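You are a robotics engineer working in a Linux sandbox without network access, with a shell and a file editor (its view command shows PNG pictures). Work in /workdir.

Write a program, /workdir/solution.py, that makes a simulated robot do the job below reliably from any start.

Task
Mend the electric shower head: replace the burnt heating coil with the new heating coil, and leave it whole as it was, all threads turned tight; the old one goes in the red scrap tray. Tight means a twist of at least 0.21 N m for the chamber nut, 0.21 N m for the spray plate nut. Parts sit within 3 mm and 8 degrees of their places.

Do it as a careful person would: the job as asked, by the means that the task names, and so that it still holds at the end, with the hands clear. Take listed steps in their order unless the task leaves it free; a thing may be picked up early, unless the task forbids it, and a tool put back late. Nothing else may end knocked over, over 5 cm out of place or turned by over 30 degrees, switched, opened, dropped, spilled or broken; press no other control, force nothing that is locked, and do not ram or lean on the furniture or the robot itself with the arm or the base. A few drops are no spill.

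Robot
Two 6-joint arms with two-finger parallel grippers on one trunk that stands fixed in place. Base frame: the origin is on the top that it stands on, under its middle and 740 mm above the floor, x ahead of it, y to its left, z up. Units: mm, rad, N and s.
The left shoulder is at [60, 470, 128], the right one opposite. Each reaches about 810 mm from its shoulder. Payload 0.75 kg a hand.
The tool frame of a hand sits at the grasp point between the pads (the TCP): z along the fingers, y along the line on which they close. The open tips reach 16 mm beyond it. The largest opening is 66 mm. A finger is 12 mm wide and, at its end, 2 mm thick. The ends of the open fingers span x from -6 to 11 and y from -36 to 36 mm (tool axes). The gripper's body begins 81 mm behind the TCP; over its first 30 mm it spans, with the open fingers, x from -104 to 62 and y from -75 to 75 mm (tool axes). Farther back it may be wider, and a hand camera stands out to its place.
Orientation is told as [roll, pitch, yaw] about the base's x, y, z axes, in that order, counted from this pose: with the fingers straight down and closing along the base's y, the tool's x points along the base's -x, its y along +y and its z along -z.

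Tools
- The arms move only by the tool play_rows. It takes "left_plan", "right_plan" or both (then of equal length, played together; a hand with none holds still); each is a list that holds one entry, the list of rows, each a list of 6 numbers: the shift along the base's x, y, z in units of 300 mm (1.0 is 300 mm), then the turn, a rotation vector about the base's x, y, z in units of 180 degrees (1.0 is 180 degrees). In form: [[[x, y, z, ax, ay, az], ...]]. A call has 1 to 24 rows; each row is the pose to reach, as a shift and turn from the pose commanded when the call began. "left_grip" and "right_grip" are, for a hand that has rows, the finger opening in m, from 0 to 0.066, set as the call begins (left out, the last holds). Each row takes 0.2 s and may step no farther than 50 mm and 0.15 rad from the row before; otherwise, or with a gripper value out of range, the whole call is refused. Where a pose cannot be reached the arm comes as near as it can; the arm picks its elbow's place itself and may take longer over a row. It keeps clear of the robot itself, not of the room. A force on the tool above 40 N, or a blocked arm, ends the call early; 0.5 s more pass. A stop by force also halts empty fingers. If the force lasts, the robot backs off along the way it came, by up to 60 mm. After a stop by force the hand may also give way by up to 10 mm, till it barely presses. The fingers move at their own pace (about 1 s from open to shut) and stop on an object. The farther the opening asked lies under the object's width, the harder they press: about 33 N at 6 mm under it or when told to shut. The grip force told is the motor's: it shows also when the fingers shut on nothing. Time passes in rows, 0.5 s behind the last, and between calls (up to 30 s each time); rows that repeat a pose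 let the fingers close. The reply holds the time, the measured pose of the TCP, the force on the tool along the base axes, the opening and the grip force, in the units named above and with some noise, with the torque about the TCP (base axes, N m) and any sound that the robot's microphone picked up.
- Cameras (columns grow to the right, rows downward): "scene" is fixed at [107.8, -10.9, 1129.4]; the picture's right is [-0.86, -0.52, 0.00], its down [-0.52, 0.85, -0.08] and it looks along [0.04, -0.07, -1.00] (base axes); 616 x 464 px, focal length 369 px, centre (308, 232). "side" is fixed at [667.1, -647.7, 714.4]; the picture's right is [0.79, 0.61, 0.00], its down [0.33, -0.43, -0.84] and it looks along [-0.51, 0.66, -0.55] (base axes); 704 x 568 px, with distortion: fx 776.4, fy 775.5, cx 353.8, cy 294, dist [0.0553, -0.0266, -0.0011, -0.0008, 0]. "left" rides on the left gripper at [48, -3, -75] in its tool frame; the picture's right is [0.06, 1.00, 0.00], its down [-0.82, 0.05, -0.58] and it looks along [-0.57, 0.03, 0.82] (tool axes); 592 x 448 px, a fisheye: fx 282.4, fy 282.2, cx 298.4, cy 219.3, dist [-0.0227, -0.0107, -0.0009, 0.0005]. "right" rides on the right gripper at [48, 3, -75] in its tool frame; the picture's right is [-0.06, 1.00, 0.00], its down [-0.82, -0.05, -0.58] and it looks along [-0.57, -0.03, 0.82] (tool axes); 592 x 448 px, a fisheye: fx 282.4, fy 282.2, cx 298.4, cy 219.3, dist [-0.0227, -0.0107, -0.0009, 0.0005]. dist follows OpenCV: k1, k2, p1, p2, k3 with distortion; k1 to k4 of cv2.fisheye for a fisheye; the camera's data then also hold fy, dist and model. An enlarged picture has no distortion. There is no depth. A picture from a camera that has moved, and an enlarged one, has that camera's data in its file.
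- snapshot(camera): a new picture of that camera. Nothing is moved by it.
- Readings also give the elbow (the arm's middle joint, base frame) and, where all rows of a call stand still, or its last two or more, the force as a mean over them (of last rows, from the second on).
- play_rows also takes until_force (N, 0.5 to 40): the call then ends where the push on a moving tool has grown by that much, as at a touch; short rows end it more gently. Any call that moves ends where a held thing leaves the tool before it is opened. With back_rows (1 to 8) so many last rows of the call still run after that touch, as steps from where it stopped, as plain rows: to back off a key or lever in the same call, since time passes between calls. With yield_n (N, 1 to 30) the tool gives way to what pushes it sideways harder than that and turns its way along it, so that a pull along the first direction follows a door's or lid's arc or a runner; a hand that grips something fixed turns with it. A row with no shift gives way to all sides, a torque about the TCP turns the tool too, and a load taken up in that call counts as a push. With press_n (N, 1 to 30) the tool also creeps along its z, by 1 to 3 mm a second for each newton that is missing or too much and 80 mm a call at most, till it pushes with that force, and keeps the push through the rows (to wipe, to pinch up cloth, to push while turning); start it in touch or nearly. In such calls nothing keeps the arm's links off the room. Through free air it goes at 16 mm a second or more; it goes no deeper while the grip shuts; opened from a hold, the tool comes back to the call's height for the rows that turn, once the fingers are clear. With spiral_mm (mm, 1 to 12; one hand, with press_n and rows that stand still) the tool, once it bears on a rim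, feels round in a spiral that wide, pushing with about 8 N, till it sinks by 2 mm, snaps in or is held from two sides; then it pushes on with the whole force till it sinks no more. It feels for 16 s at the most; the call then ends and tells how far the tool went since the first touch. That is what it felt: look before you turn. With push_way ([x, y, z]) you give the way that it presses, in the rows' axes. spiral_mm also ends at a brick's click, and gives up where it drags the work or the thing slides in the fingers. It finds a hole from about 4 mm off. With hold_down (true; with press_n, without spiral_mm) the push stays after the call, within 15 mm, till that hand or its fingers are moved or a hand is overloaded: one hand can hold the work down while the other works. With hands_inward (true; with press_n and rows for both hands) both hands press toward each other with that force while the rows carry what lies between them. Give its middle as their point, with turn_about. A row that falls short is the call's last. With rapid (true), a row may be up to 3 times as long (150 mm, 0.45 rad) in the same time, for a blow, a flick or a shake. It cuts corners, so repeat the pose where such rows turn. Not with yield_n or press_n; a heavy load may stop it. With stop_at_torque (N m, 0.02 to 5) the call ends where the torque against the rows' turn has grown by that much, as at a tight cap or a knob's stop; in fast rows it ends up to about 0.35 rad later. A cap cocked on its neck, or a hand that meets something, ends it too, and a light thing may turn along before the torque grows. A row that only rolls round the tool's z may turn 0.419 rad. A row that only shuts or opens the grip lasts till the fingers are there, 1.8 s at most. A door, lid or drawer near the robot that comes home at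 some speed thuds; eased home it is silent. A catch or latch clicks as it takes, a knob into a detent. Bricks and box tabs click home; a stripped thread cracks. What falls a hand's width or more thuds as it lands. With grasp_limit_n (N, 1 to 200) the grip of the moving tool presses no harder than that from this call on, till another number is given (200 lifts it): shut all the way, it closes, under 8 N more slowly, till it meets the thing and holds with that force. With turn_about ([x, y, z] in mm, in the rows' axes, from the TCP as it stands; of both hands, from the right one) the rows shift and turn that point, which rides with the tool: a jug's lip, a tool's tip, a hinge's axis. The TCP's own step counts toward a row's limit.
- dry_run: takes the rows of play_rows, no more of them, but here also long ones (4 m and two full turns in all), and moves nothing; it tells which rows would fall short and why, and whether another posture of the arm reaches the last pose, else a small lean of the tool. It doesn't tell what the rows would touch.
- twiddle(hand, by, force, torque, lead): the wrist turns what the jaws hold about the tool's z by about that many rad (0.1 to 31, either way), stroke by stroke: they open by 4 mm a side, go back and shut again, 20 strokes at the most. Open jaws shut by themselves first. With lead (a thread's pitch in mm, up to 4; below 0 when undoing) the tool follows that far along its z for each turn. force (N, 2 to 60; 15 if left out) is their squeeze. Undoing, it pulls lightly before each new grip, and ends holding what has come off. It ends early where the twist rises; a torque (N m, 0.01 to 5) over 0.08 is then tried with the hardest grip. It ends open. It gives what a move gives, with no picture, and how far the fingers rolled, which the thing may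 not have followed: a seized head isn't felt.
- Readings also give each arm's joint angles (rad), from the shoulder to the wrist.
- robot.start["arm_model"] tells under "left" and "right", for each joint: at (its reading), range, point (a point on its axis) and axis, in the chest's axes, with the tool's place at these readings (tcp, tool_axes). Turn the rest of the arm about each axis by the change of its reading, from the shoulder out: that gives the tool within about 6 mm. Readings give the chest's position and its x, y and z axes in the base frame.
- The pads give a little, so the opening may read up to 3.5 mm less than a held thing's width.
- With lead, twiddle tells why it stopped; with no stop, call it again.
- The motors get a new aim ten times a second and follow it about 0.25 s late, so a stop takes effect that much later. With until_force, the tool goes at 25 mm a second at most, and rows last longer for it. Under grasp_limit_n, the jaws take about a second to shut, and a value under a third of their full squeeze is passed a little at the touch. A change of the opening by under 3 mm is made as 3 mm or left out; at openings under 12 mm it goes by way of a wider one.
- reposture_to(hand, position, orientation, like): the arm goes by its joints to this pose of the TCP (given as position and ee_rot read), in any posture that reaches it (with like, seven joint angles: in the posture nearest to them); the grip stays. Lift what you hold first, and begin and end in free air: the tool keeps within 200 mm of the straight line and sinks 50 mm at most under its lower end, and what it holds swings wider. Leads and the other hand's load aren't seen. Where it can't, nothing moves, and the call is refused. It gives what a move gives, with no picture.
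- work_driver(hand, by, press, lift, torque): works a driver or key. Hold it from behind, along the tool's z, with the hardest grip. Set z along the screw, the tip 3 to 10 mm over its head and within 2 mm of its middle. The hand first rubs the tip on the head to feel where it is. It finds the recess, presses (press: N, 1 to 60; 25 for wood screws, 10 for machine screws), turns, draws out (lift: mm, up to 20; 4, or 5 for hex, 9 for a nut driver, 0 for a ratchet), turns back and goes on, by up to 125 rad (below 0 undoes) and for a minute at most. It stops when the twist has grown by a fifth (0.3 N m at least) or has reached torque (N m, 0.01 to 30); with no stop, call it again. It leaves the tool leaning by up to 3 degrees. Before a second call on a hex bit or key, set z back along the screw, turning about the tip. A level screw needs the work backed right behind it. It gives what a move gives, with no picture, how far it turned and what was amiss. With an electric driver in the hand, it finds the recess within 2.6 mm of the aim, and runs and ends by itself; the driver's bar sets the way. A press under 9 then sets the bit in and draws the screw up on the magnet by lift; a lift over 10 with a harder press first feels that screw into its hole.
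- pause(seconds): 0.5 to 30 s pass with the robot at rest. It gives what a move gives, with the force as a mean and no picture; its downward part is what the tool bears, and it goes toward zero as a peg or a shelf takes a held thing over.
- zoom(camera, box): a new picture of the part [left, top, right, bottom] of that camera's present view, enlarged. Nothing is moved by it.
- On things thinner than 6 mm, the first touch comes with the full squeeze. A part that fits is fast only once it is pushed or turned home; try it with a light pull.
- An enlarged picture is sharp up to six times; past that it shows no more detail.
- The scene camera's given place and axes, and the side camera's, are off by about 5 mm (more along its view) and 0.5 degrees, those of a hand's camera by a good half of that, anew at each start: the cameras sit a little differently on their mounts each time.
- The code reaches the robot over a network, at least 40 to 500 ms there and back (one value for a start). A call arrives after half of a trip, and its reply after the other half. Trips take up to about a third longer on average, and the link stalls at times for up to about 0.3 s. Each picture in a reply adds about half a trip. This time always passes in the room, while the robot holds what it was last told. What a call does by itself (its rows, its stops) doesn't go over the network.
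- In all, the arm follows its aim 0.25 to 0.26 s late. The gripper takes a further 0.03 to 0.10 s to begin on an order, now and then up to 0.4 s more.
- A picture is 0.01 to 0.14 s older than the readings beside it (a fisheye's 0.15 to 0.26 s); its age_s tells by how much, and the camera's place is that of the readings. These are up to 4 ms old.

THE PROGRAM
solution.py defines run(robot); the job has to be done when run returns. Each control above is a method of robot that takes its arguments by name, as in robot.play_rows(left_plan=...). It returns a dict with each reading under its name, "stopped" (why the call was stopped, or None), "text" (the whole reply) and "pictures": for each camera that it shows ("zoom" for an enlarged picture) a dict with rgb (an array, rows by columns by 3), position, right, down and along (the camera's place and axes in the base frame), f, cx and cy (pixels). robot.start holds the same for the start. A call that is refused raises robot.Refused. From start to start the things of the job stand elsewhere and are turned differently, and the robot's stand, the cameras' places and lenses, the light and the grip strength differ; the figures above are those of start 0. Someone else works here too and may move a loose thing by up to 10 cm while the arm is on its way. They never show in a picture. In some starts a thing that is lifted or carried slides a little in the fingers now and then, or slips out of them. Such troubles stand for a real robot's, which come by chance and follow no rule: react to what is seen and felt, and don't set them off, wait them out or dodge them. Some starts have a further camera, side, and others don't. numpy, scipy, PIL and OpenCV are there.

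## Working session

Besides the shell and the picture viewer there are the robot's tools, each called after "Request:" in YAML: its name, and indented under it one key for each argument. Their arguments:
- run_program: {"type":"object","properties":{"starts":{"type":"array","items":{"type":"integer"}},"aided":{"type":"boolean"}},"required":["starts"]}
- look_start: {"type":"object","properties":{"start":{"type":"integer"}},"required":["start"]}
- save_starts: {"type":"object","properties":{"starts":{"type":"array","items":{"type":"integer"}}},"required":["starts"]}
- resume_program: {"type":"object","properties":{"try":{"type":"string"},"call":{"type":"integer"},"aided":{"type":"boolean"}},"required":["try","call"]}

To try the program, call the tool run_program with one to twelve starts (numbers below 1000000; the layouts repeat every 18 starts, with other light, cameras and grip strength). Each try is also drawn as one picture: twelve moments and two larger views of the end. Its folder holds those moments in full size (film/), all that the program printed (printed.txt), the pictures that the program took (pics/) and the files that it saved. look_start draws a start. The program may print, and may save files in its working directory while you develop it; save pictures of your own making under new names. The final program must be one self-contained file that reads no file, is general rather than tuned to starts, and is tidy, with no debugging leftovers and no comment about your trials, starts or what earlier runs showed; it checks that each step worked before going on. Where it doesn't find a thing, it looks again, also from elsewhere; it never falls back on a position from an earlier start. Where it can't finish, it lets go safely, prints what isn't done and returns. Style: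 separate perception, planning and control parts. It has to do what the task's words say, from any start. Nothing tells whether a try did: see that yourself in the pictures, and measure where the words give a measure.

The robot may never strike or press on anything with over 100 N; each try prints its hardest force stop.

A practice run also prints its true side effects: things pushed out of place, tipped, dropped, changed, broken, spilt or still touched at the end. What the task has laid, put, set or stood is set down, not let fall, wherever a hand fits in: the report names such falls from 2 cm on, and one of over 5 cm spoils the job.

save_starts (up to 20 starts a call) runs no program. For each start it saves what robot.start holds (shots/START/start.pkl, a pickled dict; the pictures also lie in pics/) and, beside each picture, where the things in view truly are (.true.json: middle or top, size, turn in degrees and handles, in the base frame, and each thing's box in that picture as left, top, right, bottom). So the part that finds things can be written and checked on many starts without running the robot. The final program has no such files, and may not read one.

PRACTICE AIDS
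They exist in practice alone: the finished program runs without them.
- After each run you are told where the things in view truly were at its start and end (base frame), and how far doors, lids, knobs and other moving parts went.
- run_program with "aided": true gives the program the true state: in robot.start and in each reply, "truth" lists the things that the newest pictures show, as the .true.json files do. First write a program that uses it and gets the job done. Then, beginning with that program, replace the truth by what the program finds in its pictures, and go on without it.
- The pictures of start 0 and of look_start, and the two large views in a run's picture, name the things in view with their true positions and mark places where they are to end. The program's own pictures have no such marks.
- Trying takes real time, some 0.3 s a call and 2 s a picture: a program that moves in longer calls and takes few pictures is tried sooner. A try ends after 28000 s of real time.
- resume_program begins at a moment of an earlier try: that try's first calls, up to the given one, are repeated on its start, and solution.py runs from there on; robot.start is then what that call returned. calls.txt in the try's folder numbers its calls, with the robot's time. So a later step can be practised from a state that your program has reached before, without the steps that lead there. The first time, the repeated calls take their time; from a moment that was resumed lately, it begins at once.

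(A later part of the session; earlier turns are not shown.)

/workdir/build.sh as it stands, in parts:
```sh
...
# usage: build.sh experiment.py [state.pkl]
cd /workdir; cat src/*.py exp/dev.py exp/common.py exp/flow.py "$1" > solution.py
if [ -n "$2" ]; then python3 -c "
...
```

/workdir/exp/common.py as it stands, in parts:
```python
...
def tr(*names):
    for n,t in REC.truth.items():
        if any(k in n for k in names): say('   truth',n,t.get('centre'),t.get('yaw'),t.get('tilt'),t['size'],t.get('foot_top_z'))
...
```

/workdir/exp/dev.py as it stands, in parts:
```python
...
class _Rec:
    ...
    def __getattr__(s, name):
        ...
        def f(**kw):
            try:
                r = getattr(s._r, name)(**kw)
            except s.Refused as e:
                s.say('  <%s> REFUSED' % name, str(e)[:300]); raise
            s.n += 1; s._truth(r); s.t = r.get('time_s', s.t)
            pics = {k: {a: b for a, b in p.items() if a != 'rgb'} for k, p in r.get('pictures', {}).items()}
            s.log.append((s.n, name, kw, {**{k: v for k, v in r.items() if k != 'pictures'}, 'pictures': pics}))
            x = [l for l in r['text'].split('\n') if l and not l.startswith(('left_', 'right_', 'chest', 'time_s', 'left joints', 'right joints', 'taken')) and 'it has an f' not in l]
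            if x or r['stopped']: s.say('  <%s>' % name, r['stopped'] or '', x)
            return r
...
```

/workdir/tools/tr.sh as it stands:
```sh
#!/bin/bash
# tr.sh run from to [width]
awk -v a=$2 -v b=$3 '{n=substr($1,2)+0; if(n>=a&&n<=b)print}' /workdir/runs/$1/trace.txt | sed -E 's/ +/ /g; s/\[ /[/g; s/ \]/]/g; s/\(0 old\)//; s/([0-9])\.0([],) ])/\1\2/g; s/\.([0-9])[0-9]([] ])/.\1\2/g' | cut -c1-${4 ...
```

```bash
cd /workdir && python3 - <<'E'
s=open('exp/dev.py').read()
s=s.replace("'right joints', 'taken'))","'right joints', 'taken', 'stops so far'))")
open('exp/dev.py','w').write(s)
s=open('tools/tr.sh').read()
s=s.replace("| sed -E","| grep -v \"> \\\\['stops so far[^']*'\\\\]$\" | sed -E")
s=s.replace("s/\\(0 old\\)//;","s/\\(0 old\\)//; s/; the commanded pose is now.*//; s/ \\(the readings are.*//;")
open('tools/tr.sh','w').write(s)
E
tools/tr.sh 024_start3 482 800 260 | grep -v " reach\|stash" | sed -E 's/ F \[[^]]*\]//; s/ body .*tilt/ tilt/'
```

```text
[482 832s] <play_rows> ['stops so far: 1, the hardest at 41 N']
[483 832s] on ([164, 18, 47], 169, 0, [22, 72], 0) tilt 0 z 0 
[484 833s] <play_rows> ['stops so far: 1, the hardest at 41 N']
[485 835s] <play_rows> ['stops so far: 1, the hardest at 41 N']
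[486 839s] <play_rows> ['stops so far: 1, the hardest at 41 N']
[488 842s] <play_rows> ['stops so far: 1, the hardest at 41 N']
[489 844s] <play_rows> ['stops so far: 1, the hardest at 41 N']
[490 845s] <play_rows> ['stops so far: 1, the hardest at 41 N']
[491 847s] <play_rows> ['stops so far: 1, the hardest at 41 N']
[492 848s] <play_rows> ['stops so far: 1, the hardest at 41 N']
[493 849s] <play_rows> ['stops so far: 1, the hardest at 41 N']
[494 852s] <play_rows> ['stops so far: 1, the hardest at 41 N']
[495 852s] picked chamber nut 29.6 [-0.2 0.1 19.2]
[496 854s] <play_rows> ['stops so far: 1, the hardest at 41 N']
[497 857s] <play_rows> ['stops so far: 1, the hardest at 41 N']
[498 858s] <play_rows> ['stops so far: 1, the hardest at 41 N']
[499 859s] <play_rows> ['stops so far: 1, the hardest at 41 N']
[500 861s] <play_rows> ['stops so far: 1, the hardest at 41 N']
[502 863s] <play_rows> ['stops so far: 1, the hardest at 41 N']
[503 865s] <play_rows> ['stops so far: 1, the hardest at 41 N']
[504 866s] <play_rows> ['stops so far: 1, the hardest at 41 N']
[505 868s] <play_rows> ['stops so far: 1, the hardest at 41 N']
[506 870s] <play_rows> ['stops so far: 1, the hardest at 41 N']
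[506 870s] peck (2.5, 0) False [3.4 0.1 130.5] [1.4 -0.1 121.9] ([166, 17, 128], 47, 1, [121, 134], 0) tilt 0 z 0 
[507 872s] <play_rows> ['stops so far: 1, the hardest at 41 N']
[507 872s] at step [0.0 0.1 92.9] ([164, 18, 98], 48, 1, [92, 104], 0)
[508 874s] <play_rows> ['stops so far: 1, the hardest at 41 N']
[509 876s] <play_rows> ['stops so far: 1, the hardest at 41 N']
[509 876s] peck (0, 0) True [-0.1 0.2 86.5] [-0.1 0.2 77.4] ([164, 19, 83], 48, 0, [77, 89], 0) tilt 0 z 0 
[510 877s] <play_rows> ['stops so far: 1, the hardest at 41 N']
[510 877s] down True [-0.0 0.4 77.2] [164.8 18.9 96.5] w 29.6 T [0.2 0.2 0.0] q6 2.767 lean 0.1 ([165, 19, 83], 48, 0, [77, 89], 0) tilt 0 z 0 
[511 878s] <play_rows> ['stops so far: 1, the hardest at 41 N']
[512 882s] <play_rows> ['stops so far: 1, the hardest at 41 N']
[512 882s] stroke True [164.8 19.0 96.5] [165.0 19.2 95.5] w 29.6 T [0.0 0.1 -0.0] q6 -2.800 lean 0.2 ([165, 19, 82], 89, 0, [77, 88], 0) tilt 0 z 0 
[513 884s] <play_rows> ['stops so far: 1, the hardest at 41 N']
[514 885s] <play_rows> ['stops so far: 1, the hardest at 41 N']
[515 888s] <play_rows> ['stops so far: 1, the hardest at 41 N']
[516 890s] <play_rows> ['stops so far: 1, the hardest at 41 N']
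[517 892s] <play_rows> ['stops so far: 1, the hardest at 41 N']
[518 892s] <play_rows> ['stops so far: 1, the hardest at 41 N']
[519 897s] <play_rows> ['stops so far: 1, the hardest at 41 N']
[519 897s] stroke True [164.9 19.2 90.1] [164.6 19.4 88.9] w 29.6 T [0.1 0.3 0.0] q6 -2.791 lean 0.4 ([165, 19, 82], 128, 0, [76, 87], 0) tilt 0 z 0 
[520 898s] <play_rows> ['stops so far: 1, the hardest at 41 N']
[521 902s] <play_rows> ['stops so far: 1, the hardest at 41 N']
[522 903s] <play_rows> ['stops so far: 1, the hardest at 41 N']
[523 905s] <play_rows> ['stops so far: 1, the hardest at 41 N']
[524 906s] <play_rows> ['stops so far: 1, the hardest at 41 N']
[525 907s] <play_rows> ['stops so far: 1, the hardest at 41 N']
[526 911s] <play_rows> ['stops so far: 1, the hardest at 41 N']
[526 911s] stroke True [164.8 18.4 91.9] [165.4 18.6 91.4] w 30 T [0.1 0.1 0.0] q6 -2.793 lean 0.1 ([165, 19, 81], 167, 0, [75, 87], 0) tilt 0 z 0 
[527 912s] <play_rows> ['stops so far: 1, the hardest at 41 N']
[528 916s] <play_rows> ['stops so far: 1, the hardest at 41 N']
[529 917s] <play_rows> ['stops so far: 1, the hardest at 41 N']
[530 919s] <play_rows> ['stops so far: 1, the hardest at 41 N']
[531 920s] <play_rows> ['stops so far: 1, the hardest at 41 N']
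[532 922s] <play_rows> ['stops so far: 1, the hardest at 41 N']
[533 925s] <play_rows> ['stops so far: 1, the hardest at 41 N']
[533 925s] stroke True [165.3 19.3 91.2] [163.5 20.0 91.2] w 30.3 T [0.0 0.0 0.0] q6 -2.793 lean 0.3 ([163, 20, 81], -156, 0, [75, 86], 0) tilt 0 z 0 
[534 926s] <play_rows> ['stops so far: 1, the hardest at 41 N']
[535 930s] <play_rows> ['stops so far: 1, the hardest at 41 N']
[536 931s] <play_rows> ['stops so far: 1, the hardest at 41 N']
[537 932s] <play_rows> ['stops so far: 1, the hardest at 41 N']
[538 938s] <play_rows> ['stops so far: 1, the hardest at 41 N']
[538 938s] stroke True [163.3 19.2 92.9] [163.4 19.4 92.6] w 30.3 T [0.1 0.1 0.0] q6 -2.796 lean 0.0 ([162, 20, 80], -117, 0, [74, 85], 0) tilt 0 z 0 
[539 939s] <play_rows> ['stops so far: 1, the hardest at 41 N']
[540 943s] <play_rows> ['stops so far: 1, the hardest at 41 N']
[541 944s] <play_rows> ['stops so far: 1, the hardest at 41 N']
[542 945s] <play_rows> ['stops so far: 1, the hardest at 41 N']
[543 951s] <play_rows> ['stops so far: 1, the hardest at 41 N']
[543 951s] stroke True [163.0 19.8 93.0] [163.8 19.6 92.9] w 31.1 T [-0.0 0.1 0.0] q6 -2.793 lean 0.1 ([163, 20, 79], -78, 0, [73, 85], 0) tilt 0 z 0 
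[544 952s] <play_rows> ['stops so far: 1, the hardest at 41 N']
[545 956s] <play_rows> ['stops so far: 1, the hardest at 41 N']
[546 957s] <play_rows> ['stops so far: 1, the hardest at 41 N']
[547 958s] <play_rows> ['stops so far: 1, the hardest at 41 N']
[548 961s] <play_rows> stopped in row 12 (left hand): the torque grew by the amount asked
[548 961s] stroke False [163.7 20.1 92.2] [165.6 21.2 92.6] w 29.6 T [0.0 0.0 -0.0] q6 -1.187 lean 0.4 ([164, 20, 78], 72, 0, [72, 84], 0) tilt 0 z 0 
[549 962s] <play_rows> ['stops so far: 1, the hardest at 41 N']
[550 965s] <play_rows> ['stops so far: 1, the hardest at 41 N']
[551 966s] <play_rows> ['stops so far: 1, the hardest at 41 N']
[552 968s] <play_rows> ['stops so far: 1, the hardest at 41 N']
[553 969s] <play_rows> ['stops so far: 1, the hardest at 41 N']
[554 970s] <play_rows> ['stops so far: 1, the hardest at 41 N']
[555 971s] <play_rows> ['stops so far: 1, the hardest at 41 N']
[556 972s] <play_rows> ['stops so far: 1, the hardest at 41 N']
[557 973s] <play_rows> ['stops so far: 1, the hardest at 41 N']
[558 974s] <play_rows> ['stops so far: 1, the hardest at 41 N']
[559 975s] <play_rows> ['stops so far: 1, the hardest at 41 N']
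[560 976s] <play_rows> ['stops so far: 1, the hardest at 41 N']
[560 976s] tight -34/-23/-0.08/70/173 -83/-24/-0.06/67/173 -126/-31/-0.12/65/173 -167/-40/-0.17/63/173 -203/-54/-0.28/61/173 -245/-62/-0.37/58/173 ([164, 20, 78], 58, 0, [72, 84], 0) tilt 0 z 0 
[561 977s] <play_rows> ['stops so far: 1, the hardest at 41 N']
[562 978s] <play_rows> ['stops so far: 1, the hardest at 41 N']
[563 982s] <play_rows> ['stops so far: 1, the hardest at 41 N']
[564 982s] ([164, 20, 78], 58, 0, [72, 84], 0) tilt 0 z 0 
[565 983s] <play_rows> ['stops so far: 1, the hardest at 41 N']
[566 985s] <play_rows> ['stops so far: 1, the hardest at 41 N']
[567 988s] <play_rows> ['stops so far: 1, the hardest at 41 N']
[569 992s] <play_rows> ['stops so far: 1, the hardest at 41 N']
[570 993s] <play_rows> ['stops so far: 1, the hardest at 41 N']
[571 995s] <play_rows> ['stops so far: 1, the hardest at 41 N']
[572 996s] <play_rows> ['stops so far: 1, the hardest at 41 N']
[573 998s] <play_rows> ['stops so far: 1, the hardest at 41 N']
[574 999s] <play_rows> ['stops so far: 1, the hardest at 41 N']
[575 1002s] <play_rows> ['stops so far: 1, the hardest at 41 N']
[576 1002s] picked spreader bowl 26.6 [0.5 0.1 60.6]
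[577 1005s] <play_rows> ['stops so far: 1, the hardest at 41 N']
[578 1007s] <play_rows> ['stops so far: 1, the hardest at 41 N']
[579 1009s] <play_rows> ['stops so far: 1, the hardest at 41 N']
[581 1010s] <play_rows> ['stops so far: 1, the hardest at 41 N']
[582 1012s] <play_rows> ['stops so far: 1, the hardest at 41 N']
[583 1014s] <play_rows> ['stops so far: 1, the hardest at 41 N']
[584 1016s] <play_rows> ['stops so far: 1, the hardest at 41 N']
[584 1016s] peck (2.5, 0) True [2.9 -0.0 131.1] [2.6 0.1 121.8] ([165, 21, 149], 171, 0, [121, 176], 0) tilt 0 z 0 
[585 1020s] <play_rows> ['stops so far: 1, the hardest at 41 N']
[585 1020s] down True [0.8 -1.3 48.6] [164.6 18.6 109.3] w 26.6 T [0.1 0.0 0.0] q6 -0.039 lean 0.7 ([164, 20, 75], 171, 1, [46, 104], 0) tilt 0 z 0 
[586 1022s] <play_rows> ['stops so far: 1, the hardest at 41 N']
[587 1024s] <play_rows> ['stops so far: 1, the hardest at 41 N']
[588 1024s] on ([164, 19, 74], 171, 0, [46, 101], 0) tilt 0 z 0 
[589 1026s] <play_rows> ['stops so far: 1, the hardest at 41 N']
[590 1029s] <play_rows> ['stops so far: 1, the hardest at 41 N']
[591 1032s] <play_rows> ['stops so far: 1, the hardest at 41 N']
[593 1035s] <play_rows> ['stops so far: 1, the hardest at 41 N']
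[594 1037s] <play_rows> ['stops so far: 1, the hardest at 41 N']
[595 1038s] <play_rows> ['stops so far: 1, the hardest at 41 N']
[596 1040s] <play_rows> ['stops so far: 1, the hardest at 41 N']
[597 1042s] <play_rows> ['stops so far: 1, the hardest at 41 N']
[598 1043s] <play_rows> ['stops so far: 1, the hardest at 41 N']
[599 1045s] <play_rows> ['stops so far: 1, the hardest at 41 N']
[600 1045s] picked spray plate 38.5 [-1.3 0.6 33.9]
[601 1048s] <play_rows> ['stops so far: 1, the hardest at 41 N']
[602 1051s] <play_rows> ['stops so far: 1, the hardest at 41 N']
[603 1053s] <play_rows> ['stops so far: 1, the hardest at 41 N']
[605 1054s] <play_rows> ['stops so far: 1, the hardest at 41 N']
[606 1056s] <play_rows> ['stops so far: 1, the hardest at 41 N']
[607 1058s] <play_rows> ['stops so far: 1, the hardest at 41 N']
[608 1060s] <play_rows> ['stops so far: 1, the hardest at 41 N']
[609 1061s] <play_rows> ['stops so far: 1, the hardest at 41 N']
[609 1061s] peck (2.5, 0) False [2.3 -2.7 131.7] [3.1 0.7 120.6] ([165, 21, 133], 168, 1, [120, 147], 0) tilt 0 z 0 
[610 1064s] <play_rows> ['stops so far: 1, the hardest at 41 N']
[610 1064s] down True [0.8 -1.3 90.0] [163.6 19.8 123.9] w 38.1 T [0.2 0.0 -0.0] q6 -0.032 lean 0.3 ([163, 19, 103], 168, 0, [90, 116], 0) tilt 0 z 0 
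[611 1065s] <play_rows> ['stops so far: 1, the hardest at 41 N']
[612 1068s] <play_rows> ['stops so far: 1, the hardest at 41 N']
[613 1068s] on ([163, 19, 103], 168, 0, [90, 116], 0) tilt 0 z 0 
[614 1069s] <play_rows> ['stops so far: 1, the hardest at 41 N']
[615 1072s] <play_rows> ['stops so far: 1, the hardest at 41 N']
[616 1076s] <play_rows> ['stops so far: 1, the hardest at 41 N']
[618 1079s] <play_rows> ['stops so far: 1, the hardest at 41 N']
[619 1080s] <play_rows> ['stops so far: 1, the hardest at 41 N']
[620 1082s] <play_rows> ['stops so far: 1, the hardest at 41 N']
[621 1084s] <play_rows> ['stops so far: 1, the hardest at 41 N']
[622 1085s] <play_rows> ['stops so far: 1, the hardest at 41 N']
[623 1087s] <play_rows> ['stops so far: 1, the hardest at 41 N']
[624 1089s] <play_rows> ['stops so far: 1, the hardest at 41 N']
[625 1090s] <play_rows> ['stops so far: 1, the hardest at 41 N']
[626 1091s] <play_rows> ['stops so far: 1, the hardest at 41 N']
[627 1094s] <play_rows> ['stops so far: 1, the hardest at 41 N']
[628 1094s] picked spray plate nut 27.4 [-1.2 0.5 18.6]
[629 1096s] <play_rows> ['stops so far: 1, the hardest at 41 N']
[630 1098s] <play_rows> ['stops so far: 1, the hardest at 41 N']
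[631 1099s] <play_rows> ['stops so far: 1, the hardest at 41 N']
[632 1102s] <play_rows> ['stops so far: 1, the hardest at 41 N']
[633 1104s] <play_rows> ['stops so far: 1, the hardest at 41 N']
[635 1106s] <play_rows> ['stops so far: 1, the hardest at 41 N']
[636 1108s] <play_rows> ['stops so far: 1, the hardest at 41 N']
[637 1109s] <play_rows> ['stops so far: 1, the hardest at 41 N']
[638 1111s] <play_rows> ['stops so far: 1, the hardest at 41 N']
[639 1113s] <play_rows> ['stops so far: 1, the hardest at 41 N']
[639 1113s] peck (2.5, 0) False [2.5 1.0 133.5] [2.1 -0.1 128.8] ([166, 18, 135], 11, 1, [128, 142], 0) tilt 0 z 0 
[640 1114s] <play_rows> ['stops so far: 1, the hardest at 41 N']
[641 1116s] <play_rows> ['stops so far: 1, the hardest at 41 N']
[642 1118s] <play_rows> ['stops so far: 1, the hardest at 41 N']
[643 1120s] <play_rows> ['stops so far: 1, the hardest at 41 N']
[644 1122s] <play_rows> ['stops so far: 1, the hardest at 41 N']
[645 1123s] <play_rows> ['stops so far: 1, the hardest at 41 N']
[645 1123s] peck (1.7, 0) False [1.7 0.1 134.7] [1.5 -0.2 128.5] ([165, 18, 135], 11, 1, [128, 142], 0) tilt 0 z 0 
[646 1125s] <play_rows> ['stops so far: 1, the hardest at 41 N']
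[647 1127s] <play_rows> ['stops so far: 1, the hardest at 41 N']
[648 1128s] <play_rows> ['stops so far: 1, the hardest at 41 N']
[649 1130s] <play_rows> ['stops so far: 1, the hardest at 41 N']
[650 1132s] <play_rows> ['stops so far: 1, the hardest at 41 N']
[651 1134s] <play_rows> ['stops so far: 1, the hardest at 41 N']
[651 1134s] peck (0, 0) False [-0.5 0.0 135.0] [-0.2 1.4 125.3] ([164, 19, 132], 11, 1, [124, 139], 0) tilt 0 z 0 
[652 1136s] <play_rows> ['stops so far: 1, the hardest at 41 N']
[653 1137s] <play_rows> ['stops so far: 1, the hardest at 41 N']
[654 1139s] <play_rows> ['stops so far: 1, the hardest at 41 N']
[655 1140s] <play_rows> ['stops so far: 1, the hardest at 41 N']
[656 1142s] <play_rows> ['stops so far: 1, the hardest at 41 N']
[657 1144s] <play_rows> ['stops so far: 1, the hardest at 41 N']
[657 1144s] peck (1, 0) False [0.9 1. 132.] [0.9 -0.5 128.7] ([165, 17, 135], 11, 1, [128, 142], 0) tilt 0 z 0 
[658 1146s] <play_rows> ['stops so far: 1, the hardest at 41 N']
[659 1148s] <play_rows> ['stops so far: 1, the hardest at 41 N']
[660 1149s] <play_rows> ['stops so far: 1, the hardest at 41 N']
[661 1151s] <play_rows> ['stops so far: 1, the hardest at 41 N']
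[662 1153s] <play_rows> ['stops so far: 1, the hardest at 41 N']
[663 1154s] <play_rows> ['stops so far: 1, the hardest at 41 N']
[663 1154s] peck (-0.5, 0.87) False [-0.7 0.8 134.6] [-0.3 0.5 127.3] ([163, 19, 134], 11, 1, [126, 141], 0) tilt 0 z 0 
[664 1156s] <play_rows> ['stops so far: 1, the hardest at 41 N']
[665 1158s] <play_rows> ['stops so far: 1, the hardest at 41 N']
[666 1160s] <play_rows> ['stops so far: 1, the hardest at 41 N']
[667 1161s] <play_rows> ['stops so far: 1, the hardest at 41 N']
[668 1163s] <play_rows> ['stops so far: 1, the hardest at 41 N']
[669 1165s] <play_rows> ['stops so far: 1, the hardest at 41 N']
[669 1165s] peck (-0.5, -0.87) False [-0.6 -0.6 134.1] [-0.3 0.7 127.3] ([164, 19, 133], 11, 1, [126, 141], 0) tilt 0 z 0 
[670 1166s] <play_rows> ['stops so far: 1, the hardest at 41 N']
[671 1168s] <play_rows> ['stops so far: 1, the hardest at 41 N']
[672 1170s] <play_rows> ['stops so far: 1, the hardest at 41 N']
[673 1172s] <play_rows> ['stops so far: 1, the hardest at 41 N']
[674 1173s] <play_rows> ['stops so far: 1, the hardest at 41 N']
[675 1175s] <play_rows> ['stops so far: 1, the hardest at 41 N']
[675 1175s] peck (1, 1.7) False [0.1 2.7 132.1] [0.4 1.8 124.6] ([164, 20, 131], 11, 0, [124, 138], 0) tilt 0 z 0 
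[676 1177s] <play_rows> ['stops so far: 1, the hardest at 41 N']
[676 1177s] down True [0.4 1.2 122.6] [164.6 19.7 141.3] w 27.4 T [0.2 0.3 0.0] q6 2.757 lean 0.2 ([164, 19, 129], 11, 0, [122, 136], 0) tilt 0 z 0 
[677 1178s] <play_rows> ['stops so far: 1, the hardest at 41 N']
[678 1182s] <play_rows> ['stops so far: 1, the hardest at 41 N']
[678 1182s] stroke True [164.7 19.8 141.3] [164.3 19.8 140.3] w 27.4 T [-0.4 -0.1 0.] q6 -2.789 lean 0.2 ([164, 19, 128], 53, 0, [121, 135], 0) tilt 0 z 0 
[679 1183s] <play_rows> ['stops so far: 1, the hardest at 41 N']
[680 1184s] <play_rows> ['stops so far: 1, the hardest at 41 N']
[681 1188s] <play_rows> ['stops so far: 1, the hardest at 41 N']
[682 1190s] <play_rows> ['stops so far: 1, the hardest at 41 N']
[683 1192s] <play_rows> ['stops so far: 1, the hardest at 41 N']
[684 1193s] <play_rows> ['stops so far: 1, the hardest at 41 N']
[685 1194s] <play_rows> ['stops so far: 1, the hardest at 41 N']
[686 1199s] <play_rows> ['stops so far: 1, the hardest at 41 N']
[686 1199s] stroke True [164.7 17.7 139.3] [164.4 18.0 138.5] w 27.8 T [-0.3 0.0 0.0] q6 -2.787 lean 0.4 ([163, 19, 128], 94, 1, [120, 135], 0) tilt 1 z -1 
[687 1200s] <play_rows> ['stops so far: 1, the hardest at 41 N']
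[688 1204s] <play_rows> ['stops so far: 1, the hardest at 41 N']
[689 1206s] <play_rows> ['stops so far: 1, the hardest at 41 N']
[690 1207s] <play_rows> ['stops so far: 1, the hardest at 41 N']
[691 1208s] <play_rows> ['stops so far: 1, the hardest at 41 N']
[692 1210s] <play_rows> ['stops so far: 1, the hardest at 41 N']
[693 1214s] <play_rows> ['stops so far: 1, the hardest at 41 N']
[693 1214s] stroke True [164.5 18.7 137.3] [163.4 19.0 136.4] w 28.1 T [-0.3 0.0 0.0] q6 -2.786 lean 0.3 ([163, 19, 127], 132, 0, [119, 134], 0) tilt 0 z 0 
[694 1216s] <play_rows> ['stops so far: 1, the hardest at 41 N']
[695 1219s] <play_rows> ['stops so far: 1, the hardest at 41 N']
[696 1221s] <play_rows> ['stops so far: 1, the hardest at 41 N']
[697 1223s] <play_rows> ['stops so far: 1, the hardest at 41 N']
[698 1224s] <play_rows> ['stops so far: 1, the hardest at 41 N']
[699 1225s] <play_rows> ['stops so far: 1, the hardest at 41 N']
[700 1230s] <play_rows> ['stops so far: 1, the hardest at 41 N']
[700 1230s] stroke True [163.8 18.2 139.0] [162.7 18.8 138.4] w 28.1 T [-0.3 0.0 0.0] q6 -2.785 lean 0.4 ([161, 20, 126], 170, 1, [119, 133], 0) tilt 1 z 0 
[701 1231s] <play_rows> ['stops so far: 1, the hardest at 41 N']
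[702 1235s] <play_rows> ['stops so far: 1, the hardest at 41 N']
[703 1236s] <play_rows> ['stops so far: 1, the hardest at 41 N']
[704 1238s] <play_rows> ['stops so far: 1, the hardest at 41 N']
[705 1240s] <play_rows> ['stops so far: 1, the hardest at 41 N']
[706 1240s] <play_rows> ['stops so far: 1, the hardest at 41 N']
[707 1245s] <play_rows> ['stops so far: 1, the hardest at 41 N']
[707 1245s] stroke True [163.3 17.9 138.2] [163.0 16.9 137.8] w 28.5 T [-0.0 0.0 0.0] q6 -2.786 lean 0.4 ([161, 18, 125], -151, 1, [118, 133], 0) tilt 1 z -1 
[708 1246s] <play_rows> ['stops so far: 1, the hardest at 41 N']
[709 1250s] <play_rows> ['stops so far: 1, the hardest at 41 N']
[710 1252s] <play_rows> ['stops so far: 1, the hardest at 41 N']
[711 1253s] <play_rows> ['stops so far: 1, the hardest at 41 N']
[712 1254s] <play_rows> ['stops so far: 1, the hardest at 41 N']
[713 1256s] <play_rows> ['stops so far: 1, the hardest at 41 N']
[714 1260s] <play_rows> ['stops so far: 1, the hardest at 41 N']
[714 1260s] stroke True [163.6 18.8 137.6] [162.2 19.5 137.1] w 28.9 T [-0.4 0. 0.0] q6 -2.786 lean 0.4 ([161, 20, 124], -112, 0, [117, 131], 0) tilt 0 z 0 
[715 1261s] <play_rows> ['stops so far: 1, the hardest at 41 N']
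[716 1265s] <play_rows> ['stops so far: 1, the hardest at 41 N']
[717 1267s] <play_rows> ['stops so far: 1, the hardest at 41 N']
[718 1268s] <play_rows> ['stops so far: 1, the hardest at 41 N']
[719 1270s] <play_rows> ['stops so far: 1, the hardest at 41 N']
[720 1271s] <play_rows> ['stops so far: 1, the hardest at 41 N']
[721 1275s] <play_rows> stopped in row 14 (left hand): the torque grew by the amount asked
[721 1275s] stroke False [162.5 18.7 139.9] [166.3 21.3 139.3] w 27.8 T [0.1 0.1 -0.1] q6 -1.461 lean 0.4 ([162, 20, 123], 17, 0, [116, 130], 0) tilt 0 z 0 
[722 1276s] <play_rows> ['stops so far: 1, the hardest at 41 N']
[723 1279s] <play_rows> ['stops so far: 1, the hardest at 41 N']
[724 1280s] <play_rows> ['stops so far: 1, the hardest at 41 N']
[725 1282s] <play_rows> ['stops so far: 1, the hardest at 41 N']
[726 1283s] <play_rows> ['stops so far: 1, the hardest at 41 N']
[727 1284s] <play_rows> ['stops so far: 1, the hardest at 41 N']
[728 1285s] <play_rows> ['stops so far: 1, the hardest at 41 N']
[729 1286s] <play_rows> ['stops so far: 1, the hardest at 41 N']
[730 1287s] <play_rows> ['stops so far: 1, the hardest at 41 N']
[731 1288s] <play_rows> ['stops so far: 1, the hardest at 41 N']
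[732 1290s] <play_rows> ['stops so far: 1, the hardest at 41 N']
[733 1290s] <play_rows> ['stops so far: 1, the hardest at 41 N']
[734 1292s] <play_rows> ['stops so far: 1, the hardest at 41 N']
[735 1293s] <play_rows> ['stops so far: 1, the hardest at 41 N']
[735 1293s] tight -35/-49/-0.14/15/173 -80/-54/-0.17/13/173 -130/-54/-0.23/10/173 -177/-57/-0.27/8/173 -223/-61/-0.29/5/173 -273/-61/-0.32/3/173 -323/-61/-0.32/1/173 -366/-68/-0.36/-1/173 ([162, 21, 123], -1, 0, [116, 130], 0) tilt 0 z 0 
[736 1294s] <play_rows> ['stops so far: 1, the hardest at 41 N']
[737 1295s] <play_rows> ['stops so far: 1, the hardest at 41 N']
[738 1297s] <play_rows> ['stops so far: 1, the hardest at 41 N']
[739 1297s] ([162, 20, 123], -1, 0, [116, 130], 0) tilt 0 z 0 
[740 1298s] <play_rows> ['stops so far: 1, the hardest at 41 N']
[741 1300s] <play_rows> ['stops so far: 1, the hardest at 41 N']
[742 1302s] <play_rows> ['stops so far: 1, the hardest at 41 N']
[743 1303s] <play_rows> ['stops so far: 1, the hardest at 41 N']
[744 1305s] <play_rows> ['stops so far: 1, the hardest at 41 N']
[745 1311s] <play_rows> ['stops so far: 1, the hardest at 41 N']
[746 1312s] <play_rows> ['stops so far: 1, the hardest at 41 N']
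[747 1316s] <play_rows> ['stops so far: 1, the hardest at 41 N']
[748 1318s] <play_rows> ['stops so far: 1, the hardest at 41 N']
[749 1320s] <play_rows> ['stops so far: 1, the hardest at 41 N']
[750 1323s] <play_rows> ['stops so far: 1, the hardest at 41 N']
[751 1324s] <play_rows> ['stops so far: 1, the hardest at 41 N']
[752 1326s] <play_rows> ['stops so far: 1, the hardest at 41 N']
[753 1327s] <play_rows> ['stops so far: 1, the hardest at 41 N']
[754 1329s] <play_rows> ['stops so far: 1, the hardest at 41 N']
[755 1334s] <play_rows> ['stops so far: 1, the hardest at 41 N']
[756 1336s] <play_rows> ['stops so far: 1, the hardest at 41 N']
[756 1336s] carried [41.8 148.3 142.6] w 28.5 T [0.1 0.0 0.0] q6 0.978 lean 0.5 tilt 1 z 5 
[757 1338s] <play_rows> ['stops so far: 1, the hardest at 41 N']
[758 1340s] <play_rows> ['stops so far: 1, the hardest at 41 N']
[759 1341s] <play_rows> ['stops so far: 1, the hardest at 41 N']
[760 1343s] <play_rows> ['stops so far: 1, the hardest at 41 N']
[761 1344s] <play_rows> ['stops so far: 1, the hardest at 41 N']
[762 1344s] set tilt 0 z 0 
[763 1347s] <play_rows> ['stops so far: 1, the hardest at 41 N']
[764 1352s] <play_rows> ['stops so far: 1, the hardest at 41 N']
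```

```bash
cd /workdir; ls; ls src exp tools runs; wc -l src/* exp/*.py; cat build.sh; cat tools/tr.sh
```

```text
build.sh
exp
pics
runs
shots
solution.py
src
start0
tools
v
exp:
base.py
common.py
dev.py
e1.py
e10.py
e11.py
e12.py
e13.py
e14.py
e2.py
e3.py
e4.py
e5.py
e6.py
e7.py
e8.py
e9.py
flow.py

runs:
002_start2
003_start2
004_start2
004_start5
004_start9
005_start10
005_start12
005_start16
005_start2
005_start5
005_start9
006_start2
007_start2
008_start2
009_start2
010_start2
011_start2
012_start2
013_start2
014_start2
015_start0
015_start1
015_start10
015_start3
015_start4
015_start5
015_start6
015_start7
015_start8
015_start9
016_start2
017_start2
018_start0
018_start2
018_start3
019_start3
020_start3
021_start0
021_start2
021_start3
022_start0
022_start2
023_start0
023_start2
023_start3
023_start4
023_start8
024_start0
024_start1
024_start3
024_start5

src:
10_geometry.py
20_holes.py
50_arm.py

tools:
aimat.py
cam.py
kin.py
lib.py
mont.py
plate.py
shots.py
tr.sh
  221 src/10_geometry.py
  113 src/20_holes.py
  224 src/50_arm.py
   42 exp/base.py
   57 exp/common.py
   63 exp/dev.py
   17 exp/e1.py
   14 exp/e10.py
   54 exp/e11.py
   26 exp/e12.py
   16 exp/e13.py
   43 exp/e14.py
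   20 exp/e2.py
   30 exp/e3.py
   23 exp/e4.py
   15 exp/e5.py
   29 exp/e6.py
   20 exp/e7.py
   24 exp/e8.py
   26 exp/e9.py
  136 exp/flow.py
 1213 total
#!/bin/bash
# usage: build.sh experiment.py [state.pkl]
cd /workdir; cat src/*.py exp/dev.py exp/common.py exp/flow.py "$1" > solution.py
if [ -n "$2" ]; then python3 -c "
import sys,zlib,base64
print('STATE_B64 = %r' % base64.b64encode(zlib.compress(open('$2','rb').read())).decode())" >> solution.py; fi
python3 -c "import ast;ast.parse(open('solution.py').read())"
#!/bin/bash
# tr.sh run from to [width]
awk -v a=$2 -v b=$3 '{n=substr($1,2)+0; if(n>=a&&n<=b)print}' /workdir/runs/$1/trace.txt | grep -v "> \\['stops so far[^']*'\\]$" | sed -E 's/ +/ /g; s/\[ /[/g; s/ \]/]/g; s/\(0 old\)//; s/; the commanded pose is now.*//; s/ \(the readings are.*//; s/([0-9])\.0([],) ])/\1\2/g; s/\.([0-9])[0-9]([] ])/.\1\2/g' | cut -c1-${4:-230}
```

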